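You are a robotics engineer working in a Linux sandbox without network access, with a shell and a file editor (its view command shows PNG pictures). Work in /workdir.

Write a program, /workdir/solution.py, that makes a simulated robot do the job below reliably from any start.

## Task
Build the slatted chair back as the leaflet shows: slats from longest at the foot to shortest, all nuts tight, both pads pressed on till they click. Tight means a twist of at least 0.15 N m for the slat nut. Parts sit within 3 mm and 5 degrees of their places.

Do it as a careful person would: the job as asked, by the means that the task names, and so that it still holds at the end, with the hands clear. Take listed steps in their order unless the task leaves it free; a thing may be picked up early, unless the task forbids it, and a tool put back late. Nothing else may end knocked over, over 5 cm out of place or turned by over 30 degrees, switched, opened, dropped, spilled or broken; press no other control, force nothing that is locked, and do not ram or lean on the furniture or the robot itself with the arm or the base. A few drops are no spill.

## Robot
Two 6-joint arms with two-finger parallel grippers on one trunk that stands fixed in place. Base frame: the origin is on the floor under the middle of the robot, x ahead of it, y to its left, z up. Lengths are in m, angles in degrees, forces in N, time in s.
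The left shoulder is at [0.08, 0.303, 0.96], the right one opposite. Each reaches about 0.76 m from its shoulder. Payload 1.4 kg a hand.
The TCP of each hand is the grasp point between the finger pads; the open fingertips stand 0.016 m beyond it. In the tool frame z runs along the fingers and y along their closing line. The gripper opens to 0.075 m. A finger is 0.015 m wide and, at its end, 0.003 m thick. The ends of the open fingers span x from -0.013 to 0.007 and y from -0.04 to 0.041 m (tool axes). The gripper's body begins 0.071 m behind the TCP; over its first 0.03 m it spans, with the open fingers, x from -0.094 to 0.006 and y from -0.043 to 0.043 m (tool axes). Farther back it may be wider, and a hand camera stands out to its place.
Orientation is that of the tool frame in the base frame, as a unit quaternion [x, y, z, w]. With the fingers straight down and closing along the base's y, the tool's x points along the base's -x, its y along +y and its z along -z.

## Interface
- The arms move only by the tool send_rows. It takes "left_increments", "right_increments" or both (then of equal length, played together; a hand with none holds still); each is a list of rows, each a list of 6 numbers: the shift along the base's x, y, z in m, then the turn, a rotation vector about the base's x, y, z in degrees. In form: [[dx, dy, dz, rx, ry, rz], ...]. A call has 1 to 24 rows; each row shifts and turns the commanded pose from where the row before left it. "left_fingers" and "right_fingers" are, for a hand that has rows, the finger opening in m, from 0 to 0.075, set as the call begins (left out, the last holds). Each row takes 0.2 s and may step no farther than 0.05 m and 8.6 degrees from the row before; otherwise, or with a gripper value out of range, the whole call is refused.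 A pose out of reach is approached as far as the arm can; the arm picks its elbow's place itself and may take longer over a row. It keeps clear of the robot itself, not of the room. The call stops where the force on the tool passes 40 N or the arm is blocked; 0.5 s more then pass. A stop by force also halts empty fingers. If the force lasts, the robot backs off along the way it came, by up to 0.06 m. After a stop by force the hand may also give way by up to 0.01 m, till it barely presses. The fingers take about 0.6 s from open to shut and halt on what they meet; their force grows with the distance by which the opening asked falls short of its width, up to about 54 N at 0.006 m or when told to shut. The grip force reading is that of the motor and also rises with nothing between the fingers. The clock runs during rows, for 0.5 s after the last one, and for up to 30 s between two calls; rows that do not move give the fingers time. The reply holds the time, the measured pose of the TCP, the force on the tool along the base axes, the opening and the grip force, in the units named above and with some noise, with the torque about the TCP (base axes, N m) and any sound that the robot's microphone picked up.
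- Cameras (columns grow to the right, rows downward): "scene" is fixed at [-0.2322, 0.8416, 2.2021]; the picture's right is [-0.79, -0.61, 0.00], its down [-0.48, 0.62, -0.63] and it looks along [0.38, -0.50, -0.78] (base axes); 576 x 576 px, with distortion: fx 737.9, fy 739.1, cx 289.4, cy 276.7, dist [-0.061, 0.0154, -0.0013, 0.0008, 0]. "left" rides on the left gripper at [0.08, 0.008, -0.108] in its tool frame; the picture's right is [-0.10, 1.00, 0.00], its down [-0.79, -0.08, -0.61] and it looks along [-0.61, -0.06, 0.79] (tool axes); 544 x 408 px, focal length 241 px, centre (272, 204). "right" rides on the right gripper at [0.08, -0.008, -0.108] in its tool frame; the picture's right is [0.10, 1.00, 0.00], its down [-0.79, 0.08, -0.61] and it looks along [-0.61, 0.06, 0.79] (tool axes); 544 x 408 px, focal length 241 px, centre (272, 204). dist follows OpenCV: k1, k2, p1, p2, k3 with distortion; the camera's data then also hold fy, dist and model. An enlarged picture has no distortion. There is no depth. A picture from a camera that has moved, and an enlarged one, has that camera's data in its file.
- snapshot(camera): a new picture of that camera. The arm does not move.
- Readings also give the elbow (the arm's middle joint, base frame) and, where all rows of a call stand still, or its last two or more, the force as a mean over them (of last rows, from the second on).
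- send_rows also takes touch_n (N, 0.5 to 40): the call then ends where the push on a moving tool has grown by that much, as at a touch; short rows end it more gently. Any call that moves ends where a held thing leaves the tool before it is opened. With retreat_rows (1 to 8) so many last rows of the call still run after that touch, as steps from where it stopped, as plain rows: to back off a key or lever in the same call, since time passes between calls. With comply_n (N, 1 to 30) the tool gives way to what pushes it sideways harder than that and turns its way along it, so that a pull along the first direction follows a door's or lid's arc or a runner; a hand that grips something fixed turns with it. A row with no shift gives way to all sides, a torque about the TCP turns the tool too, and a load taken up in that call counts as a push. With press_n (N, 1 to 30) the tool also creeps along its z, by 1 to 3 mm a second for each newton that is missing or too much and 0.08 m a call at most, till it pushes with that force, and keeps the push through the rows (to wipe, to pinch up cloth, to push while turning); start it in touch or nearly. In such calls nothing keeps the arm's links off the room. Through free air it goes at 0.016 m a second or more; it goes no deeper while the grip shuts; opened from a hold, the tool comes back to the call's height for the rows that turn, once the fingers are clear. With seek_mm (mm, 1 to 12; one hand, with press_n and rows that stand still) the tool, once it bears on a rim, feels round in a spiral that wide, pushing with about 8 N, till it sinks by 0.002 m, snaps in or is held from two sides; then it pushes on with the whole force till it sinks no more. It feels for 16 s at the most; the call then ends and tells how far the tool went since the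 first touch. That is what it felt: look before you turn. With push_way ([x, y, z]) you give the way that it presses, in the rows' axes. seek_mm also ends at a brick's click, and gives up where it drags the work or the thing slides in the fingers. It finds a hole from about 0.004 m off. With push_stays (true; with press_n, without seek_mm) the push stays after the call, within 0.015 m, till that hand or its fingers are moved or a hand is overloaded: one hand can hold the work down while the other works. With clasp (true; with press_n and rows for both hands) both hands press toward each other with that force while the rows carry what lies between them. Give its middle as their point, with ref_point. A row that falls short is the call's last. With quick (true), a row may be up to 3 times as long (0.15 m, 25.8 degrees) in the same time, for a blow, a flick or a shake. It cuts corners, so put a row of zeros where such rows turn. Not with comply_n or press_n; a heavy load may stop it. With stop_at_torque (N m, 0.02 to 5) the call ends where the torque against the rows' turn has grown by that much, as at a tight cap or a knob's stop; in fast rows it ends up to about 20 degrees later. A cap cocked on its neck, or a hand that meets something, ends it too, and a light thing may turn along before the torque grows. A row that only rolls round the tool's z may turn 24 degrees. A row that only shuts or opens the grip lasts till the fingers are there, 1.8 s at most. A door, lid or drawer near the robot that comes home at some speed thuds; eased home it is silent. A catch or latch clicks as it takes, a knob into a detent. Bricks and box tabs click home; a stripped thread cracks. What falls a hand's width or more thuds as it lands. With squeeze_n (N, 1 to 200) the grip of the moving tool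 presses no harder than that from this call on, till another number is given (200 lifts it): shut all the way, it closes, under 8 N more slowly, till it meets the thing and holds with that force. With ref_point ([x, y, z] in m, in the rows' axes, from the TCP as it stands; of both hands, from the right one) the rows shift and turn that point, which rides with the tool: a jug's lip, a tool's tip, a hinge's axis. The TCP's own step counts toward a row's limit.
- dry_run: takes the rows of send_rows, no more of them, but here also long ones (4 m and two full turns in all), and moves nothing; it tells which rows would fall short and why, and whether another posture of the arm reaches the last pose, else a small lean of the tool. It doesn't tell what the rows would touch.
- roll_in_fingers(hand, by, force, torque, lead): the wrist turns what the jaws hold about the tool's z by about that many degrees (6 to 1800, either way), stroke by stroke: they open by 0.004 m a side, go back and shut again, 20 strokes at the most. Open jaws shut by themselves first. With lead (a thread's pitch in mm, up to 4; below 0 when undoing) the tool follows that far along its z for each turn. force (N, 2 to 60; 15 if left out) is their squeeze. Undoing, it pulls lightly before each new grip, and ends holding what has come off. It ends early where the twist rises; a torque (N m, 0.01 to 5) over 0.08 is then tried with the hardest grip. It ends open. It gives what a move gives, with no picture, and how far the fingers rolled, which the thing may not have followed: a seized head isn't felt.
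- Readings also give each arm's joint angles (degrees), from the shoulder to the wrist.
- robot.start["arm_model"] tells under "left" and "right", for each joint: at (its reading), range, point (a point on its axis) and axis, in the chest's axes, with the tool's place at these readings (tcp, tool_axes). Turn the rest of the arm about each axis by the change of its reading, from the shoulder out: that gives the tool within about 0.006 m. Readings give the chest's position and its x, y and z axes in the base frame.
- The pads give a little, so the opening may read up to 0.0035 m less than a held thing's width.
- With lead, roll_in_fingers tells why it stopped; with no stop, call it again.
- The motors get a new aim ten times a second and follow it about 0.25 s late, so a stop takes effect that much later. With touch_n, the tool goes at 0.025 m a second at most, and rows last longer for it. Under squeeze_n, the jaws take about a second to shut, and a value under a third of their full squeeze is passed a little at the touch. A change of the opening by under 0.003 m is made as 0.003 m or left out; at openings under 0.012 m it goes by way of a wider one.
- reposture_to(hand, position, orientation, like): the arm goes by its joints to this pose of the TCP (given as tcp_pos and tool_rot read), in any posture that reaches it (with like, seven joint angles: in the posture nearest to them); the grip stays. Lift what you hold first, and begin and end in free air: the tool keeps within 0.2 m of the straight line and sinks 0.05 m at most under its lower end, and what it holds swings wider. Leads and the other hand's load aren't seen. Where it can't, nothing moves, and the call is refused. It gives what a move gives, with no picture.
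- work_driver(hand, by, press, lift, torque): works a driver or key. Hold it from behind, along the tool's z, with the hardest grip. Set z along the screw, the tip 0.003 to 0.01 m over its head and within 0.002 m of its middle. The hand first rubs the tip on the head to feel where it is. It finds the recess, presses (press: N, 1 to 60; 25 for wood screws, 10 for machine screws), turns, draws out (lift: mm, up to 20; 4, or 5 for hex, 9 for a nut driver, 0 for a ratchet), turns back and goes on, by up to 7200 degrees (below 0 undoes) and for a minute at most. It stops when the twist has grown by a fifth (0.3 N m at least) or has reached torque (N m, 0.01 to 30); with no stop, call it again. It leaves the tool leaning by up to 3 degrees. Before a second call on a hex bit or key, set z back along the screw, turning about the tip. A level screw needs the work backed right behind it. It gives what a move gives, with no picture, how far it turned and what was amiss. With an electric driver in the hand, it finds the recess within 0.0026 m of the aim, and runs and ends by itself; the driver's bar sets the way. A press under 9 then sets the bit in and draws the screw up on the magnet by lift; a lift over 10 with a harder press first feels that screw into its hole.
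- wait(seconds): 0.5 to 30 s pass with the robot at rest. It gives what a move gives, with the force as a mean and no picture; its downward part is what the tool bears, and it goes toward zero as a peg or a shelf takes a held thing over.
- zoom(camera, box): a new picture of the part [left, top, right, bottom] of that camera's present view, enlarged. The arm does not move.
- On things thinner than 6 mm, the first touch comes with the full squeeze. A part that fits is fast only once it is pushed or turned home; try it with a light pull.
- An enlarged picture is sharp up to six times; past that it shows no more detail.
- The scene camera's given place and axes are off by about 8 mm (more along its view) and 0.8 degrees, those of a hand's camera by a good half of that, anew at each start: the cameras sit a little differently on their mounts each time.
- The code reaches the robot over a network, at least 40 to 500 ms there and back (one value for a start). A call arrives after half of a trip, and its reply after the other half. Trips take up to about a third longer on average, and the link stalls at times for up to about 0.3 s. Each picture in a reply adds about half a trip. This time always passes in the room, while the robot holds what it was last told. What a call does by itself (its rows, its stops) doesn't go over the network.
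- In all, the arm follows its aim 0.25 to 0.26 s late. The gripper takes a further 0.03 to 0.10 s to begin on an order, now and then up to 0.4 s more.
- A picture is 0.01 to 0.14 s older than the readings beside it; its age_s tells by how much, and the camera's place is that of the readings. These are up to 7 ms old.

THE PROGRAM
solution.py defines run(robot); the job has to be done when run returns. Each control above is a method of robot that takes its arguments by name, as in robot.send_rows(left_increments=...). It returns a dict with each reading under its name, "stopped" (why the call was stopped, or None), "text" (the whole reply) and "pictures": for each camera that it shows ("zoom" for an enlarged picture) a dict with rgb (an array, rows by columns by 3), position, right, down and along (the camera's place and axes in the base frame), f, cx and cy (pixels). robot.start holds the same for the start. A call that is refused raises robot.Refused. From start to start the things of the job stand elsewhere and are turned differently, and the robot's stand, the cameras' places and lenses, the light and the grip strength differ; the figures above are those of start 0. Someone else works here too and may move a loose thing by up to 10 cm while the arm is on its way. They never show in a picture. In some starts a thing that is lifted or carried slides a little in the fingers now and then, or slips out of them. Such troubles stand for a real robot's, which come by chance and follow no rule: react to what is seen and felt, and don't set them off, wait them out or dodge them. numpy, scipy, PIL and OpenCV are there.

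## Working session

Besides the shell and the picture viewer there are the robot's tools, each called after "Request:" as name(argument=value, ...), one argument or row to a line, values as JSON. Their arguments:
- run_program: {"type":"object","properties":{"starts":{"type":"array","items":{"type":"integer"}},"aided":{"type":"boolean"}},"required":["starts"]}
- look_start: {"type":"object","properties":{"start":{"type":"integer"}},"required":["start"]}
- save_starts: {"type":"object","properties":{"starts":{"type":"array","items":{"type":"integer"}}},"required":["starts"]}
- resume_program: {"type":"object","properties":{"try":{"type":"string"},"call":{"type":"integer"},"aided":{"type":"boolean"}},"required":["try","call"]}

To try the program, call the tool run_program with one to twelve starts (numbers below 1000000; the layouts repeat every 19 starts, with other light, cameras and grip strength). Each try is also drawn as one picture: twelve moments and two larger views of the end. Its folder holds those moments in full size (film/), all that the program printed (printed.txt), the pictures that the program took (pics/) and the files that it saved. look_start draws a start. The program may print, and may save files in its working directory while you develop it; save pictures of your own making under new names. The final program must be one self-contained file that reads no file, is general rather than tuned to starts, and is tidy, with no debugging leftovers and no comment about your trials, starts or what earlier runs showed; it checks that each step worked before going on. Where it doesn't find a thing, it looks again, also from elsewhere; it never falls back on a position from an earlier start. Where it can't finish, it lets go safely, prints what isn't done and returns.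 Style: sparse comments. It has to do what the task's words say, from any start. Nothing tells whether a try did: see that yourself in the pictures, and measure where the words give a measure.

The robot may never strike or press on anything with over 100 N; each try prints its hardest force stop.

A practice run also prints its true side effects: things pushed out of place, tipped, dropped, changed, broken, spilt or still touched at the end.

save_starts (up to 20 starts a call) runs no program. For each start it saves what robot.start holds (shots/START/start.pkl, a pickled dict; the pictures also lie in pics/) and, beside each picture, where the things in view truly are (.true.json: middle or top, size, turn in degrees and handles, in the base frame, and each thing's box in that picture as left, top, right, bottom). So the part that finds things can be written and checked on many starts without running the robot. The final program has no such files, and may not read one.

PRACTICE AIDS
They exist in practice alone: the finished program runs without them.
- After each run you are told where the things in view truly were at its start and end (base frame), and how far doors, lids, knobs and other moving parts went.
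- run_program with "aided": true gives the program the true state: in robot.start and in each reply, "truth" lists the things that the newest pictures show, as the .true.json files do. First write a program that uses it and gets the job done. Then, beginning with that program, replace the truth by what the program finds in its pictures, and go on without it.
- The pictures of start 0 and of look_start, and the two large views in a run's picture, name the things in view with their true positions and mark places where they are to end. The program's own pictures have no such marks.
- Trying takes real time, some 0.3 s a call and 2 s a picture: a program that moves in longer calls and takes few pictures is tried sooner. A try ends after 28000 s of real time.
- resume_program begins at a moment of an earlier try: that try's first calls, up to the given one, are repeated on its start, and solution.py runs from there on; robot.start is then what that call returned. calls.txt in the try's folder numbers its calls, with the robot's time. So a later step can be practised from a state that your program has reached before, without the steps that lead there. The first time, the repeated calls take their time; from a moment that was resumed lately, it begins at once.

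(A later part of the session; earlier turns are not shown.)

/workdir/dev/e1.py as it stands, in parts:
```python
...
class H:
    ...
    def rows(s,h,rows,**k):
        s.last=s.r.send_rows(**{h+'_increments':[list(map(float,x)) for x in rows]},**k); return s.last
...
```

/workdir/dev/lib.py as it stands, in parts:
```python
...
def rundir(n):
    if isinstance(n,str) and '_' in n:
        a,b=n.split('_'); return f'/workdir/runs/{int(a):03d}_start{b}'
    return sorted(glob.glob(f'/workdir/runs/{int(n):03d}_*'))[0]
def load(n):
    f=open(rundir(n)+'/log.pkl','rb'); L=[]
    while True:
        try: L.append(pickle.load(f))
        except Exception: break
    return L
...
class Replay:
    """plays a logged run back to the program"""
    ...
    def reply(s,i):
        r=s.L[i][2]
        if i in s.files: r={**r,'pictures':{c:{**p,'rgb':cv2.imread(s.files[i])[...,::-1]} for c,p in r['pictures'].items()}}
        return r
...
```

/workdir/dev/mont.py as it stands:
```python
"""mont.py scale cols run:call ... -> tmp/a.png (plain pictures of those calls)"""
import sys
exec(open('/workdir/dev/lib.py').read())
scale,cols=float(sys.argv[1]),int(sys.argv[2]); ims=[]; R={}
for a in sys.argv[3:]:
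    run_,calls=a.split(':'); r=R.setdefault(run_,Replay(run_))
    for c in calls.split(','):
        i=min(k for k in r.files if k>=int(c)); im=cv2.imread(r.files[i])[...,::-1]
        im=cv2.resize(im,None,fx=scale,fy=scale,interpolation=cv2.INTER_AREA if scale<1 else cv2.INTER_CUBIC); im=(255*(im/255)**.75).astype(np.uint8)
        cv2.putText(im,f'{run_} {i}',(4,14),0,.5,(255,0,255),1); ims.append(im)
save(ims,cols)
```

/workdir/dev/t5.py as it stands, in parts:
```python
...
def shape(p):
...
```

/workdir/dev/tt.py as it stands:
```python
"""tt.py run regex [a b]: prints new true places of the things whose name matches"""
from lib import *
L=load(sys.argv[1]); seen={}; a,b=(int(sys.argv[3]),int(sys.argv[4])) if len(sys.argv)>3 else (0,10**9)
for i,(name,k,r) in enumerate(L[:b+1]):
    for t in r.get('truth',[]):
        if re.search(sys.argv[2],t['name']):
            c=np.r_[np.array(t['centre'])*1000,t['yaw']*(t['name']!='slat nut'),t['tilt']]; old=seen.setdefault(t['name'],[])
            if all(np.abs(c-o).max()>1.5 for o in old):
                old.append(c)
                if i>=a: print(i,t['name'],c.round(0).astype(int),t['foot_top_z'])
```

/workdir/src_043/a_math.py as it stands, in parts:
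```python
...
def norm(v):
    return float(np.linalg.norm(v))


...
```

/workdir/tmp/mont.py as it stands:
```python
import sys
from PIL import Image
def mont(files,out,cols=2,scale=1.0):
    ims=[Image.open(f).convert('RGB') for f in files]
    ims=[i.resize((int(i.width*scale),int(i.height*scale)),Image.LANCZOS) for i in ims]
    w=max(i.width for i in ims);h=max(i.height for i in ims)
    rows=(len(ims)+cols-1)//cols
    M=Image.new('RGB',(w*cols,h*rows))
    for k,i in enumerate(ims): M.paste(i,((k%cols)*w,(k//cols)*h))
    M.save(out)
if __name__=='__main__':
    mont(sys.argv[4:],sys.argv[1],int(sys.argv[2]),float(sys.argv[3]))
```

```bash
cd /workdir/dev; cat lz.py | head -40; echo ------; cat looks.py | head -50; echo -----; cat drv.py | head -120; cat e20.py; cat multi.py
```

```text
import re,glob,sys,numpy as np,collections
out=collections.defaultdict(list)
v=lambda s,i=0:[float(x) for x in re.findall(r'\[(.*?)\]',s)[i].split()]
for f in sorted(glob.glob('/workdir/runs/%03d_*/trace.txt'%int(sys.argv[1]))):
    L=[l for l in open(f) if not re.search('grip change|spine change|land from',l)]
    ins=False
    for a,b,c in zip(L,L[1:],L[2:]):
        if '=====' in a: step=a.split('=====')[1].strip(); k=step.split()[-1] if 'slat' in step else step.split()[0]
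        if ' insert ' in a and 'TROUBLE' not in a: ins=True; k2=k if not(k=='slat' and len(v(b) if 'sight' in b else [])==0) else k
        if ' sits ' in a: ins=False
        if ins and 'landed' in a and 'pushed' in b and 'sight' in c:
            n=int(a.split()[0]); out[f].append((k,v(a),v(a,1),v(c)[2]<-3.3,int(re.search(r'pulses (\d+)',a)[1])))
rows=[r for x in out.values() for r in x]
for lo,hi in((-99,-3),(-3,-1.5),(-1.5,0),(0,.8),(.8,2),(2,99)):
    for free in(1,0):
        s=[r[3] for r in rows if lo<=r[1][2]<hi and (r[2][2]<1.6)==free]
        print(lo,hi,'free' if free else 'touch',len(s),'ok',sum(s))
print(collections.Counter(r[4] for r in rows))
------
"""looks(run, word): yields (call, job, arm, wide, truth) for each search picture taken during steps whose name holds word; zooms are replayed or faked"""
from state import *
exec(open('/workdir/dev/drv.py').read().split('def _checkpoint')[0])
def looks(run,word,most=99,close=False):
    src,sts=source(run); r=Replay(run); step=None; calls=[]
    for l in open(rundir(run)+'/trace.txt'):
        w=l.split()
        if '=====' in l: step=l.split('=====')[1].strip(); n0=int(w[0])
        elif len(w)>2 and w[2]=='look' and step and word in step: calls.append((int(w[0]),n0,step,w[3]))
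    for n,n0,step,hand in calls[:most]:
        st=[s for s in sts if s['n']<=n0 and s['name']==step][-1]
        i=max(i for i in range(st['n']+1) if 'left_joint angles' in r.L[i][2]); r.start={**r.L[i][2],**st['model']}; job=Job(r)
        for k,v in st['job'].items(): setattr(job,k,_back(v,job))
        for a,d in zip(job.arms,st['arms']):
            for k,v in d.items(): setattr(a,k,_back(v,job))
        for i in range(st['n']+1,n+1):
            if 'left_joint angles' in r.L[i][2]:
                for a in job.arms: a.read(r.L[i][2])
        if r.L[n][0]!='snapshot': continue
        arm=job.arms[hand=='right']; pic=r.reply(n)['pictures'][hand]; wide=View(pic,arm)
        zooms=[]
        for i in range(n+1,len(r.L)):
            if r.L[i][0]!='zoom': break
            zooms.append(i)
        def picture(call,box,arm=arm,pic=pic,zooms=zooms):
            box=np.array(box,float)
            for i in zooms:
                b=np.array(r.L[i][1]['box']);
                if np.abs(b-box).max()<.22*(b[3]-b[1]): return View(r.reply(i)['pictures']['zoom'],arm)
            s=544/(box[2]-box[0]); rgb=cv2.warpAffine(np.ascontiguousarray(pic['rgb']),np.array([[s,0,(.5-box[0])*s-.5],[0,s,(.5-box[1])*s-.5]]),(544,408),flags=cv2.INTER_CUBIC)
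            return View(dict(rgb=rgb,f=pic['f']*s,cx=(pic['cx']-box[0])*s,cy=(pic['cy']-box[1])*s),arm)
        arm.picture=picture
        truth={}
        for i in range(n+1):
            for t in r.L[i][2].get('truth',[]):
                truth[t['name'] if 'slat' in t['name'] and 'nut' not in t['name'] or 'spine' in t['name'] else t.get('id',t['name'])]=t
        now=r.L[n][2].get('truth',[]); off=np.array(truth['backrest spine']['centre'][:2])-job.spine[:2,3]
        yield n,job,arm,wide,step,now,off
def track(run,a,b,hand):
    src,sts=source(run); r=Replay(run); st=[s for s in sts if s['n']<=a][-1]
    i=max(i for i in range(st['n']+1) if 'left_joint angles' in r.L[i][2]); r.start={**r.L[i][2],**st['model']}; job=Job(r)
    for k,v in st['job'].items(): setattr(job,k,_back(v,job))
    for x,d in zip(job.arms,st['arms']):
        for k,v in d.items(): setattr(x,k,_back(v,job))
    arm=job.arms[hand=='right']
    for i in range(st['n']+1,b+1):
        name,k,rep=r.L[i]
        if 'left_joint angles' in rep:
            for x in job.arms: x.read(rep)
            rows=k.get(hand+'_increments')
-----
import functools as _ft, traceback as _tb
np.set_printoptions(precision=2,suppress=True,linewidth=200)
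_UN=np.repeat([MM,DEG],3)
_STATE=None
def _plain(x):
    if isinstance(x,np.ndarray): return ('np',x.tolist())
    if isinstance(x,Kind): return ('kind',x.name)
    if isinstance(x,Step): return ('step',x.name)
    if isinstance(x,dict): return ('dict',[(_plain(k),_plain(v)) for k,v in x.items()])
    if isinstance(x,(list,set)): return (type(x).__name__,[_plain(v) for v in x])
    if isinstance(x,np.generic): return x.item()
    return x
def _back(x,job):
    if not isinstance(x,tuple): return x
    t,v=x
    if t=='np': return np.array(v)
    if t=='kind': return next(k for k in [BUFFER,NUT,PAD,SPINE,*SLATS] if k.name==v)
    if t=='step': return next(s for s in job.steps if s.name==v)
    if t=='dict': return {_back(a,job):_back(b,job) for a,b in v}
    return (list if t=='list' else set)(_back(a,job) for a in v)
def _checkpoint(job,name):
    r=job.link.robot
    st=dict(name=name,n=r.n+(_STATE['n'] if _STATE else 0),model=job._model,job={k:_plain(v) for k,v in vars(job).items() if k not in('link','arms','left','right','steps','_model','random')},
        arms=[{k:_plain(v) for k,v in vars(a).items() if k not in('link','chain')} for a in job.arms])
    open('checkpoints.txt','a').write(repr(st)+'\n')
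def _make(robot):
    if _STATE: robot.start={**robot.start,**_STATE['model']}
    job=Job(robot); job._model={k:robot.start[k] for k in('arm_model','chest position')}
    if _STATE:
        for k,v in _STATE['job'].items(): setattr(job,k.replace('dropped','last_seen'),_back(v,job))
        for a,d in zip(job.arms,_STATE['arms']):
            for k,v in d.items(): setattr(a,k,_back(v,job))
        job.waiting=job.waiting if isinstance(job.waiting,dict) else {}; job.done=set(job.done)
        for a in job.arms: a.first_grip=a.grip if a.first_grip is None else a.first_grip
    _G['job']=job
    return job
_G={}
def _log(*a):
    r=_G['job'].link
    open('trace.txt','a').write(f"{r.robot.n:4d} {r.reply.get('time',0):6.1f} "+' '.join(str(x) for x in a)+'\n')
def _wrap(cls,name,after=None,before=None):
    fn=getattr(cls,name)
    @_ft.wraps(fn)
    def w(self,*a,**k):
        if before: before(self,*a,**k)
        try: out=fn(self,*a,**k)
        except Trouble as t:
            if not getattr(t,'told',0): _log('TROUBLE in',name,':',t); t.told=1
            raise
        if after: after(self,out,*a,**k)
        return out
    setattr(cls,name,w)
def _p(T): return f"{T[:3,3]/MM} yaw {heading(T):.1f} slope {slope(T):.1f}"
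def _true(j,step,word):
    T=j.link.reply.get('truth',[]); p=j.seat(step)[:2,3]+[.02,0]
    return [(t['centre'][2],t['yaw']) for t in T if (word in t['name'] and norm(t['centre'][:2]-p)<.035) or 'spine' in t['name']]
def _hooks():
    def b(j,step): _log('=====',step.name); _checkpoint(j,step.name)
    _wrap(Job,'mount',before=b)
    _wrap(Job,'pull_spine',before=lambda j:_checkpoint(j,'pull'),after=lambda j,o:_log('pulled',_p(j.spine)))
    _wrap(Job,'calibrate',after=lambda j,o:_log('calibrated',_p(j.spine),[gap(a.eye,a.mount)/_UN for a in j.arms]))
    _wrap(Job,'plan',after=lambda j,o,step,T,v:_log('plan',_p(T),'cost %.1f'%o[0],o[1] and (o[1].name,'tool yaw %.0f tilt %.0f lean %.0f'%(heading(o[2]@turn(y=180)),-np.arcsin(o[2][2,0])/DEG,np.arcsin(o[2][2,1])/DEG))))
    _wrap(Job,'grasp',after=lambda j,o,arm,kind,tool,w:_log('grasp',arm.name,'miss',gap(arm.tool(),tool)/_UN,'width',arm.width))
    def g0(j,arm,views): _G['g']=arm.grip
    _wrap(Job,'see_grip',before=g0,after=lambda j,o,arm,views:_log('grip change',gap(arm.grip,_G['g'])/_UN,'score %.2f'%_G['best']))
    def s0(j,*a,**k): _G['s']=j.spine
    _wrap(Job,'see_spine',before=s0,after=lambda j,o,*a,**k:_log('spine change',gap(j.spine,_G['s'])/_UN,'score %.2f n %d'%(_G['fit'].score,_G['fit'].count)))
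    def l0(a,T,g,*r): _G.update(T=T,lg=g,n0=a.link.robot.n); _log('land from',gap(a.tool()@g,T)/_UN)
    _wrap(Arm,'land',before=l0,after=lambda a,o,T,g,*r:_log('landed   ',gap(a.tool()@g,T)/_UN,'pulses',a.link.robot.n-_G['n0']-1,a.force))
    def sg(j,o,arm,step): _log('sight: part at',gap(arm.tool()@arm.grip,shift(z=step.travel)@j.seat(step))[:5]/_UN[:5])
    _wrap(Job,'sight',after=sg)
    def go(j,o,arm,*poses,**k):
        if k.get('free') is False and not k.get('quick'): _log('pushed: miss',gap(arm.tool(),poses[-1])/_UN,'force',arm.force)
    _wrap(Job,'go',after=go)
    _wrap(Job,'relay',before=lambda j,arm,step,rest:_log('relay',arm.name,_p(rest)))
    _wrap(Job,'put_down',before=lambda j,arm:_log('put down',arm.name,'slope %.0f'%slope(righted(arm.grip)@arm.grip)),after=lambda j,o,arm:_log('   at',j.last_seen/MM))
    _wrap(Job,'insert',before=lambda j,arm,step:(_log('insert',arm.name),_checkpoint(j,'insert '+step.name)))
    _wrap(Job,'sits',after=lambda j,o,step,*a:_log('sits',o,gap(j.spine@j.fitted[step],j.seat(step))/_UN))
    _wrap(Job,'look_over',after=lambda j,o,arm,pts,*a,**k:_log('look',arm.name,pts.mean(0)[:2]/MM,'from',_p(arm.tool()@turn(y=180))))
    def tw0(j,arm,*a): _G.update(start=arm.tool(),tq=[])
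    def tw(j,o,arm,step,sweep,care): _log('twist',arm.name,'by %.0f/%.0f'%((heading(_G['start']@inv(arm.tool()))+20)%360-20,o[0]),'w %.1f'%arm.width,'from',((_G['start']-j.at_nut(step,0))[:3,3]/MM).round(1),'T',' '.join(str(round(t*100)) for t in _G['tq']),arm.force.round(),_true(j,step,'nut'))
    _wrap(Job,'twist',before=tw0,after=tw)
    _wrap(Arm,'send',after=lambda a,o,*r,**k:_G.setdefault('tq',[]).append(a.torque))
    _wrap(Job,'tighten',before=lambda j,step:_checkpoint(j,'tighten '+step.name)); _wrap(Job,'click',before=lambda j,step:_checkpoint(j,'click '+step.name))
    _wrap(Arm,'press',after=lambda a,o,n,**k:_log('pressed',a.name,a.force,'clicks',a.link.clicks,'deep %.0f'%((a.tool()-a.tool(a.aim))[2,3]/MM)))
    _wrap(Job,'recover',before=lambda j:(_log('recover'),_checkpoint(j,'recover')))
    def ask(l,r,name,**k):
        t=[x[:110] for x in r['text'].split('\n') if x.startswith(('heard','stopped')) or 'out of reach' in x]
        if t: _log('   !',t)
    _wrap(Link,'ask',after=ask)
    for n in('pick','fetch','search_spine'): _wrap(Job,n)
    global fit,recognise
    f0,r0=fit,recognise
    def fit(*a,**k):
        f=_G['fit']=f0(*a,**k)
        _G['best']=max(f.score,_G.get('best',0) if _G.get('views') is a[0] and _G.get('shape') is a[1] else 0); _G['views'],_G['shape']=a[:2]
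        return f
    def recognise(views,kind,T,*a,**k):
        f=r0(views,kind,T,*a,**k)
        _log('recognise',kind.name,f'{f.score:.2f} n {f.count} {_p(f.T)} moved {gap(f.T,T)/_UN}' if f else f"none at {_p(T)} best {_G['best']:.2f}")
        return f
_hooks()
def _guard(fn):
    def run(robot):
        job=_make(robot if hasattr(type(robot),'reply') else Rec(robot))
        try: fn(job)
        except Exception as e:
            _log(_tb.format_exc()); print('FAILED',repr(e))
    return run
@_guard
def run(job):
    try:
        if job.origin is None: job.attempt(job.calibrate)
        if not _STATE or _STATE['name']=='pull': job.attempt(job.pull_spine)
        for step in job.steps:
            if step not in job.done: job.attempt(job.mount,step)
    finally:
        job.leave()
"""multi.py 'run|checkpoint|index|last step' ... -> solution.py that resumes any of these, chosen by the robot's time"""
import sys,glob
from lib import load,rundir,re
src=''.join(open(f).read() for f in sorted(glob.glob('/workdir/src/*.py')))+open('/workdir/dev/rec.py').read()+open('/workdir/dev/drv.py').read()
S=[]
for a in sys.argv[1:]:
    run,name,index,last=a.split('|'); d=rundir(run)
    st=[s for l in open(d+'/checkpoints.txt') for s in [eval(l,{'inf':1e999})] if s['name']==name][int(index)]
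    L=load(run); off=len(open(d+'/calls.txt').read().strip().split('\n'))-len(L) if '_STATES=' in open(d+'/solution.py').read() or '\n_STATE={' in open(d+'/solution.py').read() else 0
    st['time']=next(r['time'] for _,_,r in L[:max(1,st['n']-off+1)][::-1] if 'time' in r); st['last']=last; S.append(st); print('resume',d.split('/')[-1],'call',st['n'],'time',st['time'])
src+=f'_STATES={S!r}\n'+'''
@_guard
def _run(job):
    for step in job.steps:
        if step not in job.done: job.attempt(job.mount,step)
        if step.name==_STATE['last']: break
    job.leave()
def run(robot):
    global _STATE
    _STATE=min(_STATES,key=lambda s:abs(s['time']-robot.start['time']))
    _run(robot)
'''
compile(src,'solution.py','exec'); open('/workdir/solution.py','w').write(src)
```

```bash
cd /workdir/dev; cat > t_still.py <<'E'
from lib import *
def drift(w,z):
    s=w['f']/z['f']
    M=np.array([[s,0,w['cx']-.5-s*(z['cx']-.5)],[0,s,w['cy']-.5-s*(z['cy']-.5)]])
    a=cv2.warpAffine(w['rgb'].astype(np.float32),M,z['rgb'].shape[1::-1],flags=cv2.INTER_LINEAR|cv2.WARP_INVERSE_MAP)
    b=z['rgb'].astype(np.float32)
    a,b=(cv2.resize(np.log(x.mean(2)+8),None,fx=s,fy=s,interpolation=cv2.INTER_AREA) for x in (a,b))
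    a,b=(cv2.GaussianBlur(x,(0,0),1) for x in (a,b))
    flow=cv2.calcOpticalFlowFarneback(*( (np.clip((x-x.mean())/x.std()*50+128,0,255)).astype(np.uint8) for x in (a,b)),None,.5,3,15,3,5,1.1,0)
    g=np.hypot(*np.gradient(a)); m=g>np.percentile(g,80)
    return np.percentile(np.linalg.norm(flow,axis=2)[m],75), np.abs(a-b-np.median(a-b)).mean()/g.mean()
for d in sorted(glob.glob('../runs/%03d_start*'%int(sys.argv[1]))):
    run=f'{int(sys.argv[1])}_'+d.split('start')[1]; r=Replay(run); out=[]
    for i in r.files:
        if r.L[i][0]=='zoom' and r.L[i-1][0]=='snapshot' and i-1 in r.files:
            w=next(iter(r.reply(i-1)['pictures'].values())); z=r.reply(i)['pictures']['zoom']
            out.append((i,*drift(w,z)))
    o=np.array(out); print(run,len(o),'median',np.median(o[:,1:],0),'big',[(int(i),round(a,1),round(b,1)) for i,a,b in o if a>.9][:14])
E
timeout 550 python3 t_still.py 43 2>&1 | cut -c1-330
```

```text
43_58 140 median [0.85 0.86] big [(28, np.float64(1.2), np.float64(0.7)), (56, np.float64(1.1), np.float64(0.9)), (95, np.float64(0.9), np.float64(1.1)), (99, np.float64(1.0), np.float64(1.0)), (181, np.float64(2.0), np.float64(0.8)), (186, np.float64(0.9), np.float64(0.8)), (192, np.float64(0.9), np.float64(0.7)), (223, np.floa
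43_59 151 median [0.99 1.02] big [(74, np.float64(1.0), np.float64(1.0)), (94, np.float64(0.9), np.float64(0.8)), (97, np.float64(0.9), np.float64(0.7)), (107, np.float64(1.0), np.float64(0.8)), (111, np.float64(1.1), np.float64(0.8)), (116, np.float64(1.0), np.float64(1.0)), (126, np.float64(0.9), np.float64(1.0)), (130, np.flo
43_61 126 median [0.79 0.89] big [(80, np.float64(1.1), np.float64(1.0)), (190, np.float64(0.9), np.float64(1.2)), (206, np.float64(0.9), np.float64(1.2)), (270, np.float64(6.0), np.float64(2.8)), (311, np.float64(1.3), np.float64(1.2)), (314, np.float64(1.5), np.float64(0.7)), (320, np.float64(1.4), np.float64(0.8)), (323, np.f
43_62 147 median [0.84 0.85] big [(29, np.float64(0.9), np.float64(0.7)), (65, np.float64(1.3), np.float64(0.8)), (169, np.float64(1.0), np.float64(1.0)), (246, np.float64(1.2), np.float64(0.9)), (266, np.float64(1.1), np.float64(0.6)), (276, np.float64(1.0), np.float64(0.7)), (279, np.float64(1.3), np.float64(0.8)), (284, np.fl
43_64 139 median [0.94 1.04] big [(31, np.float64(1.0), np.float64(0.9)), (107, np.float64(1.0), np.float64(0.9)), (153, np.float64(1.0), np.float64(0.9)), (156, np.float64(1.0), np.float64(0.9)), (161, np.float64(1.0), np.float64(1.2)), (169, np.float64(1.0), np.float64(1.1)), (173, np.float64(1.0), np.float64(1.2)), (183, np.f
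43_65 121 median [0.78 0.8 ] big [(262, np.float64(1.0), np.float64(0.7)), (272, np.float64(1.2), np.float64(0.9)), (277, np.float64(1.0), np.float64(1.1)), (286, np.float64(1.2), np.float64(1.2)), (295, np.float64(1.8), np.float64(1.1)), (298, np.float64(2.0), np.float64(0.7)), (309, np.float64(1.6), np.float64(0.9)), (312, np.
43_66 127 median [0.96 0.91] big [(67, np.float64(1.4), np.float64(1.1)), (89, np.float64(1.0), np.float64(0.8)), (106, np.float64(1.0), np.float64(0.8)), (109, np.float64(1.0), np.float64(1.1)), (203, np.float64(1.0), np.float64(0.9)), (215, np.float64(0.9), np.float64(0.9)), (220, np.float64(1.0), np.float64(1.2)), (230, np.fl
43_68 191 median [0.83 0.86] big [(30, np.float64(1.2), np.float64(0.9)), (60, np.float64(1.1), np.float64(0.9)), (228, np.float64(0.9), np.float64(1.1)), (239, np.float64(1.0), np.float64(0.8)), (242, np.float64(1.2), np.float64(0.8)), (247, np.float64(0.9), np.float64(1.0)), (256, np.float64(1.3), np.float64(1.1)), (262, np.fl
43_70 132 median [0.85 0.9 ] big [(63, np.float64(1.3), np.float64(0.9)), (130, np.float64(0.9), np.float64(0.8)), (150, np.float64(1.0), np.float64(0.7)), (169, np.float64(1.1), np.float64(1.1)), (190, np.float64(1.0), np.float64(0.9)), (195, np.float64(1.0), np.float64(1.3)), (215, np.float64(1.0), np.float64(0.8)), (227, np.f
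43_73 116 median [0.72 0.91] big [(139, np.float64(1.9), np.float64(1.1)), (175, np.float64(1.0), np.float64(1.0)), (190, np.float64(1.4), np.float64(1.0)), (268, np.float64(1.1), np.float64(0.9)), (277, np.float64(1.0), np.float64(1.0)), (280, np.float64(1.0), np.float64(0.9)), (285, np.float64(1.0), np.float64(1.1)), (293, np.
43_74 122 median [0.83 0.93] big [(29, np.float64(0.9), np.float64(0.7)), (86, np.float64(1.3), np.float64(1.1)), (98, np.float64(1.3), np.float64(1.0)), (122, np.float64(0.9), np.float64(0.8)), (174, np.float64(0.9), np.float64(0.6)), (177, np.float64(1.0), np.float64(0.8)), (244, np.float64(1.1), np.float64(1.0)), (267, np.flo
43_75 110 median [0.85 0.91] big [(32, np.float64(0.9), np.float64(1.0)), (92, np.float64(1.3), np.float64(0.8)), (137, np.float64(1.0), np.float64(0.6)), (194, np.float64(1.2), np.float64(1.0)), (271, np.float64(0.9), np.float64(0.9)), (274, np.float64(1.4), np.float64(0.9)), (280, np.float64(1.3), np.float64(0.9)), (283, np.fl
```

```bash
cd /workdir/dev; cat > t_still.py <<'E'
from lib import *
def drift(w,z):
    s=w['f']/z['f']
    M=np.array([[s,0,w['cx']-.5-s*(z['cx']-.5)],[0,s,w['cy']-.5-s*(z['cy']-.5)]])
    a=cv2.warpAffine(w['rgb'].astype(np.float32),M,z['rgb'].shape[1::-1],flags=cv2.INTER_LINEAR|cv2.WARP_INVERSE_MAP)
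    b=z['rgb'].astype(np.float32)
    a,b=(cv2.GaussianBlur(np.log(x.mean(2)+8),(0,0),.8/s) for x in (a,b))
    a,b=(cv2.resize(x-cv2.GaussianBlur(x,(0,0),3/s),None,fx=2*s,fy=2*s,interpolation=cv2.INTER_AREA) for x in (a,b))
    m=20; R=cv2.matchTemplate(a,b[m:-m,m:-m],cv2.TM_CCOEFF_NORMED); j,i=cv2.minMaxLoc(R)[3]
    return np.hypot(i-m,j-m)/2, R[m,m], R.max()
for d in sorted(glob.glob('../runs/%03d_start*'%int(sys.argv[1]))):
    run=f'{int(sys.argv[1])}_'+d.split('start')[1]; r=Replay(run); out=[]
    for i in r.files:
        if r.L[i][0]=='zoom' and r.L[i-1][0]=='snapshot' and i-1 in r.files:
            w=next(iter(r.reply(i-1)['pictures'].values())); z=r.reply(i)['pictures']['zoom']
            out.append((i,*drift(w,z)))
    o=np.array(out); print(run,len(o),'median',np.median(o[:,1:],0),'big',' '.join(f'{i:.0f}:{a:.1f}/{b:.2f}' for i,a,b,c in o if a>.9))
E
timeout 550 python3 t_still.py 43 2>&1 | cut -c1-400
```

```text
43_58 140 median [0.   0.92 0.92] big 223:6.0/0.36 268:2.5/0.84 313:1.0/0.91
43_59 151 median [0.   0.87 0.88] big 648:1.0/0.83 1188:1.0/0.84
43_61 126 median [0.   0.91 0.92] big 
43_62 147 median [0.   0.93 0.93] big 
43_64 139 median [0.  0.9 0.9] big 337:7.0/0.49
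43_65 121 median [0.   0.93 0.93] big 
43_66 127 median [0.   0.9  0.91] big 239:9.0/0.28 437:1.0/0.80
43_68 191 median [0.   0.92 0.92] big 380:1.0/0.78 1568:5.4/0.30 1580:4.9/0.20 1786:3.9/0.12 1825:8.1/0.11
43_70 132 median [0.   0.89 0.9 ] big 
43_73 116 median [0.   0.94 0.94] big 419:1.1/0.77
43_74 122 median [0.   0.9  0.91] big 
43_75 110 median [0.  0.9 0.9] big 967:1.1/0.68
```

```bash
cd /workdir/dev; python3 - <<'E' 2>&1 | cut -c1-260
from lib import *
for run,c in (('43_58',223),('43_58',268),('43_64',337),('43_66',239),('43_68',1568),('43_68',1580),('43_68',1786),('43_68',1825)):
    L=load(run); print('==',run,c)
    for i in range(c-2,c+3):
        name,k,r=L[i]
        if 'time' in r:
            h='left' if 'left_increments' in k else 'right'; rows=np.array(k.get(h+'_increments',[[0]*6]))
            print(i,name,h,r['time'],len(rows),'mm',np.round(np.linalg.norm(rows[:,:3],axis=1)*1000).astype(int)[-9:],'fing',k.get(h+'_fingers'),r[h+'_tcp_pos'],r[h+'_joint angles'],r[h+'_ft_force'],r['stopped'])
        else: print(i,name,[ (p.get('age_s'),np.round(p['position'],4).tolist()) for p in r['pictures'].values()])
    print(''.join(l for l in open(rundir(run)+'/trace.txt') if l[:4].strip().isdigit() and c-1<=int(l[:4])<=c+1)[:600])
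E
```

```text
== 43_58 223
221 send_rows right 401.9 17 mm [34 33 34 33  0  0  0  0  0] fing 0.0 [0.2175, -0.3525, 1.005] [-23.7, -20.6, 0.0, 114.9, 78.7, 78.8, -23.3] [0.2, -0.4, -0.3] None
222 snapshot [(0.03, [0.1186, -0.373, 1.0941])]
223 zoom [(0.038, [0.1186, -0.3731, 1.0941])]
224 zoom [(0.02, [0.1186, -0.3729, 1.0944])]
225 zoom [(0.033, [0.1187, -0.3729, 1.0946])]
 222  401.9 look right [ 311.23 -330.23] from [ 199.79 -352.78 1013.94] yaw -1.1 slope 12.9
 223  401.9 recognise buffer none at [ 478.   -292.    748.54] yaw 90.0 slope 0.0 best 0.57
 224  401.9 recognise buffer none at [ 448.   -296.    748.54] yaw 0.0 slope 0.0 best 0.51

== 43_58 268
266 send_rows right 550.4 17 mm [35 35 35 35  0  0  0  0  0] fing 0.0 [0.5156, -0.154, 0.9603] [18.4, 38.6, 0.0, 57.4, 63.7, 95.9, 15.8] [-2.9, -0.9, -1.2] None
267 snapshot [(0.048, [0.402, -0.1641, 1.0324])]
268 zoom [(0.023, [0.402, -0.1641, 1.0324])]
269 zoom [(0.041, [0.4023, -0.164, 1.0324])]
270 send_rows right 561.6 11 mm [37  7 37 37  0  0  0  0  0] fing 0.0 [0.5463, -0.3017, 0.9607] [-0.2, 41.3, 0.0, 52.6, 65.4, 89.9, -1.0] [-4.5, 0.2, -1.7] None
 267  550.4 look right [ 662. -132.] from [ 498.73 -157.31  969.14] yaw 0.1 slope 20.7
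 268  550.4 recognise buffer none at [ 698.   -302.    748.54] yaw 0.0 slope 0.0 best 0.76
 269  550.4 recognise buffer none at [ 670.   -302.    748.54] yaw 0.0 slope 0.0 best 0.63

== 43_64 337
335 send_rows right 678.4 18 mm [34  9 38 36  0  0  0  0  0] fing 0.0 [0.2527, -0.2636, 1.0107] [2.0, -20.9, 0.0, 114.4, 71.3, 79.9, 0.7] [0.6, -0.6, -0.8] None
336 snapshot [(0.119, [0.148, -0.2925, 1.0915])]
337 zoom [(0.093, [0.148, -0.2923, 1.0915])]
338 zoom [(0.097, [0.148, -0.2923, 1.0917])]
339 send_rows right 688.0 12 mm [30 30 30 30  0  0  0  0  0] fing 0.048 [0.2592, -0.2362, 0.8338] [15.1, 3.4, 0.0, 136.3, 37.3, 87.3, 2.3] [-0.3, 0.1, 0.7] None
 336  678.4 look right [ 340.57 -217.53] from [ 229.22 -263.31 1017.82] yaw -0.8 slope 13.6
 337  678.4 recognise buffer none at [ 504.  -142.   749.4] yaw 0.0 slope 0.0 best 0.56
 338  678.4 recognise buffer 0.81 n 554 [ 243.66 -238.1   749.64] yaw 10.3 slope 0.4 moved [-0.34 -0.1   0.24 -0.23  0.32 10.33]
 338  678.4 plan [ 243.66 -238.1   749.64] yaw 10.3 slope 0.4 cost 0.4 ('right', 'tool yaw 10 tilt 0 lean -0')

== 43_66 239
237 send_rows right 491.8 18 mm [33  9 35 33  0  0  0  0  0] fing 0.0 [0.2396, -0.2713, 1.0062] [2.8, -18.4, 0.0, 113.3, 75.9, 83.5, 1.5] [-1.6, 0.0, -1.0] None
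238 snapshot [(0.022, [0.1445, -0.2931, 1.0984])]
239 zoom [(0.028, [0.1447, -0.293, 1.0986])]
240 zoom [(0.024, [0.1449, -0.293, 1.0988])]
241 send_rows right 504.1 16 mm [10 22 23 23  0  0  0  0  0] fing 0.052000000000000005 [0.2751, -0.1813, 0.835] [33.6, 13.4, 0.0, 124.7, 43.2, 89.9, -27.4] [-1.7, -0.1, 0.1] None
 238  491.8 look right [ 349.5  -217.15] from [ 232.88 -264.26 1018.64] yaw -0.8 slope 13.4
 239  491.8 recognise buffer none at [ 496.   -138.    747.66] yaw 0.0 slope 0.0 best 0.60
 240  491.8 recognise buffer 0.75 n 552 [ 262.09 -172.9   746.34] yaw 148.1 slope 0.1 moved [ 2.09  1.1  -1.32 -0.07 -0.01 13.15]
 240  491.8 plan [ 262.09 -172.9   746.34] yaw 148.1 slope 0.1 cost 0.3 ('right', 'tool yaw 58 tilt 0 lean -0')

== 43_68 1568
1566 send_rows right 2057.8 23 mm [20 18 16 14  0  0  0  0  0] fing 0.068 [0.608, -0.2059, 0.8415] [4.8, 69.0, 0.0, 29.4, 73.8, 88.5, 95.6] [-3.9, -0.1, -0.1] None
1567 snapshot [(0.103, [0.5879, -0.1306, 0.9506])]
1568 zoom [(0.096, [0.588, -0.1306, 0.9507])]
1569 zoom [(0.087, [0.588, -0.1306, 0.9505])]
1570 zoom [(0.091, [0.5893, -0.1303, 0.9528])]
1568 2057.8 recognise pad none at [ 566.72 -207.    762.06] yaw 89.7 slope 0.6 best 0.45
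1569 2057.8 recognise pad none at [ 612.   -348.    760.99] yaw 105.0 slope 0.0 best 0.54

== 43_68 1580
1578 send_rows right 2085.4 23 mm [20 18 16 15  0  0  0  0  0] fing 0.068 [0.5967, -0.3226, 0.837] [-0.8, 67.0, 0.0, 32.6, 75.3, 80.2, -90.7] [-4.3, -0.4, -1.0] None
1579 snapshot [(0.087, [0.5968, -0.42, 0.931])]
1580 zoom [(0.114, [0.5968, -0.42, 0.931])]
1581 zoom [(0.095, [0.598, -0.42, 0.9325])]
1582 zoom [(0.11, [0.598, -0.4203, 0.9325])]
1580 2085.4 recognise pad none at [ 564.75 -327.15  762.47] yaw -90.1 slope 0.6 best 0.44
1581 2085.4 recognise pad none at [ 586.   -318.    760.99] yaw 90.0 slope 0.0 best 0.65

== 43_68 1786
1784 send_rows right 2530.4 23 mm [19 17 16 14  0  0  0  0  0] fing 0.068 [0.5865, -0.3264, 0.8483] [-3.2, 64.2, 0.0, 35.2, 75.8, 103.7, 86.9] [-4.1, 0.9, -0.7] None
1785 snapshot [(0.098, [0.5751, -0.2233, 0.9351])]
1786 zoom [(0.091, [0.5753, -0.2234, 0.9354])]
1787 zoom [(0.089, [0.5752, -0.2234, 0.9354])]
1788 send_rows left 2535.4 2 mm [0 0] fing 0.01 [0.2427, 0.5921, 0.8684] [-55.6, 25.6, 0.0, 98.5, 51.8, 93.4, -5.5] [-1.2, -0.7, -0.4] None
1786 2530.4 recognise pad none at [ 565.61 -326.66  762.77] yaw 90.1 slope 0.6 best 0.54
1787 2530.4 recognise pad none at [ 572.   -332.    760.99] yaw 90.0 slope 0.0 best 0.54
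1787 2530.4 TROUBLE in pick : the pad is not where it was
1787 2530.4 recover

== 43_68 1825
1823 send_rows right 2628.3 20 mm [21 18 16 14  0  0  0  0  0] fing 0.068 [0.581, -0.3191, 0.8398] [0.0, 65.5, 0.0, 35.1, 67.5, 91.3, -20.2] [-3.8, -0.1, -0.8] None
1824 snapshot [(0.103, [0.4892, -0.3521, 0.9319])]
1825 zoom [(0.097, [0.4903, -0.3521, 0.9331])]
1826 send_rows left 2633.3 2 mm [0 0] fing 0.01 [0.5415, 0.2249, 1.0148] [9.8, 43.0, 0.0, 37.5, 76.1, 94.9, 8.8] [-4.9, 0.5, -2.1] None
1827 send_rows right 2634.5 2 mm [0 0] fing 0.075 [0.5849, -0.3191, 0.8403] [0.0, 65.6, 0.0, 34.8, 66.8, 91.5, -20.2] [-2.8, -0.9, -0.5] None
1825 2628.3 recognise pad none at [ 553.89 -319.74  769.77] yaw -158.6 slope 43.1 best 0.58
1825 2628.3 TROUBLE in pick : the pad is not where it was
1825 2628.3 recover
```

```bash
cd /workdir; for s in 58 62; do echo "#### $s"; grep -n -B7 -A1 "TROUBLE" runs/043_start$s/trace.txt | grep -v "grip change\|spine change\|land from" | cut -d- -f2- | cut -c1-190 | head -48; done
```

```text
#### 58
1843 2726.8 grasp right miss [ 2.59  0.74  1.82  0.23  2.2  -0.29] width 50.8
1846 2729.0 insert right
1849 2734.7 sight: part at [ 2.17  0.62 34.74  0.63  0.21]
1850 2734.7    ! ['right hand out of reach, approached as far as the arm can: row 1 (row 1: joint 4 at its end (1 is at the shoul']
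791:1850 2736.4 TROUBLE in go : the right arm was stopped on its way
1850 2736.4 recover
#### 62
   6   12.4 look left [410.   0.] from [326.95  50.91 906.15] yaw 1.5 slope 20.5
  30   66.9    ! ["left hand out of reach, approached as far as the arm can: row 10 (row 10: the arm would meet the robot's body;"]
3:  30   70.2 TROUBLE in go : the left arm was stopped on its way
  30   70.2 recover
  34   73.0    ! ["left hand out of reach, approached as far as the arm can: row 3 (row 3: the arm would meet the robot's body; s"]
6:  34   74.2 TROUBLE in go : the left arm was stopped on its way
  34   74.2 recover
-
1166 1645.4 recognise short slat 0.70 n 249 [ 323.93 -100.2   774.66] yaw -6.0 slope 0.6 moved [-0.15 -4.83  3.97  0.57 -0.13 -1.46]
1169 1649.8 recognise short slat none at [323.18 -94.5  770.45] yaw -4.8 slope 0.2 best 0.58
1173 1656.7 recognise short slat none at [323.37 -95.63 772.38] yaw -4.5 slope 0.4 best 0.58
1173 1656.7 sits False [ 0.58  0.24  0.41  0.19 -0.34 -0.08]
520:1173 1656.7 TROUBLE in mount : the short slat does not sit on its seat
1173 1656.7 recover
-
1313 1815.1 sight: part at [0.68 1.86 5.31 0.59 0.4 ]
1319 1822.6 landed    [1.22 0.67 0.   0.18 0.62 0.01] pulses 5 [-1.21 -0.99  1.39]
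1323 1828.5 pushed: miss [0.78 1.32 8.68 0.11 0.72 0.07] force [3.62 1.7  8.17]
1325 1828.5 sight: part at [-0.43  1.2   1.64 -0.24  0.65]
629:1325 1828.5 TROUBLE in insert : the short slat does not go on
1325 1828.5 recover
```

```bash
cd /workdir; awk '$1>=22 && $1<=70' runs/043_start62/trace.txt | cut -c1-220 | head -14; echo; grep "=====\|TROUBLE\|sits\|sight" runs/043_start62/trace.txt | awk '$1>=440 && $1<=1400' | cut -c1-120 | head -80; cd dev; python3 tt.py 43_62 '^short slat' | cut -c1-90 | tail -32
```

```text
  30   66.9    ! ["left hand out of reach, approached as far as the arm can: row 10 (row 10: the arm would meet the robot's body;"]
  30   70.2 TROUBLE in go : the left arm was stopped on its way
  30   70.2 recover
  34   73.0    ! ["left hand out of reach, approached as far as the arm can: row 3 (row 3: the arm would meet the robot's body; s"]
  34   74.2 TROUBLE in go : the left arm was stopped on its way
  34   74.2 recover
  41   86.1 look left [465.63  65.87] from [436.28  63.83 918.24] yaw -0.7 slope 10.0
  69  158.0 look right [467.43  71.6 ] from [385.15  24.49 922.61] yaw -1.1 slope 21.2

 451  762.0 sight: part at [ 0.09  0.04 -7.05 -0.61 -0.81]
 456  769.0 sits True [ 0.38  0.13  6.29  0.38 -0.31 45.23]
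 645  998.1 sits True [  0.63  -0.07   0.47   0.19  -0.55 -14.67]
 645  998.1 ===== nut 2
 645  998.1 ===== long slat
 648 1001.4 sits True [ 0.89  0.17  0.63  0.04 -0.37 -0.03]
 668 1033.5 sight: part at [-0.84  0.69 42.51  0.8  -0.68]
 673 1039.7 sight: part at [ 1.38 -0.21  6.36 -0.86  0.05]
 685 1052.9 sight: part at [-0.44  0.1  -6.1  -1.43 -0.58]
 690 1060.3 sits True [ 0.42  0.02  6.31  0.48 -0.56 45.  ]
 916 1333.6 sits True [ 0.45 -0.19  0.37  0.34 -0.3  45.43]
 916 1333.6 ===== nut 3
 916 1333.6 ===== medium slat
 919 1337.0 sits True [ 0.72  0.36  0.56 -0.03 -0.48  0.09]
 937 1364.0 sight: part at [-1.29  6.54 44.34 -1.63  0.3 ]
 942 1370.3 sight: part at [ 3.17 -2.06  6.35  1.17  1.28]
 950 1379.3 sight: part at [ 0.03  0.34 -6.93  1.26  0.9 ]
 955 1386.3 sits True [ 0.57 -0.14  6.41  0.51 -0.42  0.03]
1163 1642.2 sits True [ 0.49 -0.27  0.37  0.57 -0.57  0.22]
1163 1642.2 ===== nut 4
1163 1642.2 ===== short slat
1173 1656.7 sits False [ 0.58  0.24  0.41  0.19 -0.34 -0.08]
1173 1656.7 TROUBLE in mount : the short slat does not sit on its seat
1175 1659.1 ===== nut 4
1175 1659.1 ===== short slat
1187 1673.3 sight: part at [ 5.95  1.38 63.11  2.99 -0.74]
1192 1679.9 sight: part at [ 1.14  1.57  9.37  0.34 -0.77]
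1199 1688.0 sight: part at [ 2.04  1.31  1.88  0.75 -0.15]
1203 1692.3 sight: part at [ 2.86  1.76  7.25 -0.2  -0.44]
1217 1707.7 sight: part at [1.76 1.66 2.1  0.4  0.4 ]
1221 1712.1 sight: part at [ 4.28  1.73  2.87  0.26 -0.34]
1225 1716.4 sight: part at [ 1.94  1.43 12.47 -0.12 -0.69]
1230 1722.9 sight: part at [0.84 0.82 0.22 0.53 0.44]
1234 1727.1 sight: part at [ 4.2   0.8   7.6   0.01 -0.76]
1251 1745.9 sight: part at [-0.93  1.46  1.83  0.07  0.75]
1255 1750.3 sight: part at [ 1.33  1.19 10.51 -0.2  -0.25]
1267 1764.0 sight: part at [1.28 1.48 2.14 0.31 0.52]
1271 1768.3 sight: part at [ 4.35  1.04  5.41  0.11 -0.98]
1281 1779.5 sight: part at [-1.08  1.4   1.54  0.08  0.68]
1285 1783.7 sight: part at [ 1.11  0.25  9.89 -0.33 -0.25]
1296 1796.2 sight: part at [0.49 0.95 0.55 0.28 0.47]
1300 1800.3 sight: part at [ 2.91  1.47  7.32 -0.01 -0.46]
1309 1810.8 sight: part at [-0.55  1.22  1.77 -0.43  0.2 ]
1313 1815.1 sight: part at [0.68 1.86 5.31 0.59 0.4 ]
1325 1828.5 sight: part at [-0.43  1.2   1.64 -0.24  0.65]
1325 1828.5 TROUBLE in insert : the short slat does not go on
1327 1831.5 ===== nut 4
1327 1831.5 ===== short slat
1354 1874.8 sight: part at [-0.03 -0.68 53.18 -0.26  0.27]
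1359 1881.2 sight: part at [ 0.1   0.61  6.73 -0.34  0.13]
1369 1892.6 sight: part at [ 0.53  0.4  -6.08 -0.55  0.5 ]
1375 1900.7 sits True [ 0.86  0.38  0.65  0.01 -0.72  0.08]
1398 1935.0 sight: part at [-0.14  2.9  42.43 -1.11  0.18]
1190 short slat [333 -87 790 -94   1] [0.781, 0.799]
1193 short slat [335 -86 789 -94   1] [0.779, 0.798]
1196 short slat [334 -87 783 -94   0] [0.774, 0.792]
1201 short slat [335 -87 787 -94   0] [0.778, 0.795]
1205 short slat [334 -85 787 -94   1] [0.777, 0.797]
1218 short slat [333 -87 787 -94   1] [0.777, 0.797]
1219 short slat [335 -86 785 -94   0] [0.776, 0.794]
1222 short slat [333 -88 794 -93   0] [0.785, 0.803]
1223 short slat [335 -87 791 -93   0] [0.783, 0.8]
1227 short slat [332 -87 783 -93   1] [0.772, 0.793]
1231 short slat [333 -88 792 -93   1] [0.782, 0.803]
1237 short slat [334 -84 791 -94   1] [0.781, 0.801]
1238 short slat [333 -86 792 -94   1] [0.781, 0.802]
1273 short slat [331 -86 789 -94   1] [0.778, 0.8]
1282 short slat [331 -89 792 -93   1] [0.781, 0.802]
1288 short slat [334 -84 789 -93   1] [0.779, 0.8]
1301 short slat [336 -84 788 -94   1] [0.779, 0.797]
1327 short slat [336 -84 845 -93   1] [0.835, 0.854]
1329 short slat [334 -85 846 -93   1] [0.835, 0.856]
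1330 short slat [ 270 -324  904  -82   35] [0.842, 0.967]
1332 short slat [ 394 -447  842  -89    2] [0.831, 0.853]
1333 short slat [ 392 -448  766  -89    2] [0.755, 0.778]
1334 short slat [ 395 -449  763  -89    1] [0.753, 0.773]
1335 short slat [ 395 -453  748  -89    0] [0.74, 0.757]
1349 short slat [ 395 -453  838  -89    1] [0.829, 0.848]
1352 short slat [330 -89 836 -93   1] [0.827, 0.846]
1355 short slat [330 -88 806 -93   1] [0.796, 0.816]
1356 short slat [331 -88 795 -93   1] [0.786, 0.805]
1357 short slat [331 -88 789 -93   0] [0.78, 0.798]
1364 short slat [331 -89 781 -93   1] [0.77, 0.791]
1366 short slat [330 -89 779 -93   1] [0.768, 0.789]
1367 short slat [331 -88 776 -93   1] [0.766, 0.786]
```

```bash
cd /workdir; grep "=====\|TROUBLE\|sits\|sight\|recognise short" runs/043_start62/trace.txt | awk '$1>=385 && $1<=432' | cut -c1-150 | head -30; cd dev; python3 tt.py 43_62 '^short slat|^medium|spine' 380 1192| cut -c1-90 | tail -32; python3 mont.py 0.9 3 43_62:1165,1166,1168,1169,1172,1173
```

```text
 388  672.4 sight: part at [-1.39 -0.35 62.73 -0.66  0.35]
 393  678.9 sight: part at [ 3.73  0.93  2.62  0.54 -0.4 ]
 403  689.9 sight: part at [ 0.36  0.36 -6.27  0.28  0.65]
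 409  698.7 recognise short slat 0.82 n 242 [319.42 -95.66 774.22] yaw -5.4 slope 0.1 moved [ 0.09  0.27  1.08  0.18 -0.34 -0.08]
 409  698.7 sits True [ 0.58  0.24  0.41  0.18 -0.34 -0.08]
 409  698.7 ===== nut 1
 409  698.7 ===== extra long slat
 412  702.8 sits True [ 0.48 -0.31  0.36  0.2  -0.22 -0.19]
 432  740.0 sight: part at [-4.43  3.2  46.73 -0.49  1.98]
383 short slat [467 373 842 -90   0] [0.834, 0.851]
386 short slat [327 -87 842 -94   0] [0.833, 0.851]
389 short slat [330 -86 803 -93   1] [0.794, 0.812]
390 short slat [330 -86 793 -93   1] [0.784, 0.802]
391 short slat [331 -86 785 -93   0] [0.777, 0.794]
394 short slat [328 -88 785 -93   1] [0.776, 0.795]
397 short slat [327 -87 781 -93   1] [0.771, 0.792]
400 short slat [327 -87 778 -93   1] [0.767, 0.789]
401 short slat [327 -87 776 -94   1] [0.766, 0.787]
976 medium slat [334  -7 779 -94   0] [0.768, 0.789]
976 short slat [329 -87 776 -94   0] [0.768, 0.785]
1014 backrest spine [339  64 764 -93   0] [0.74, 0.789]
1053 short slat [331 -93 780 -97  15] [0.765, 0.796]
1104 short slat [331 -93 780 -95  16] [0.766, 0.795]
1182 short slat [334 -90 846 -95  15] [0.832, 0.86]
1185 short slat [335 -88 847 -93   3] [0.837, 0.857]
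1188 short slat [332 -88 808 -94   1] [0.799, 0.817]
1189 short slat [333 -87 797 -94   1] [0.789, 0.806]
1190 short slat [333 -87 790 -94   1] [0.781, 0.799]
```

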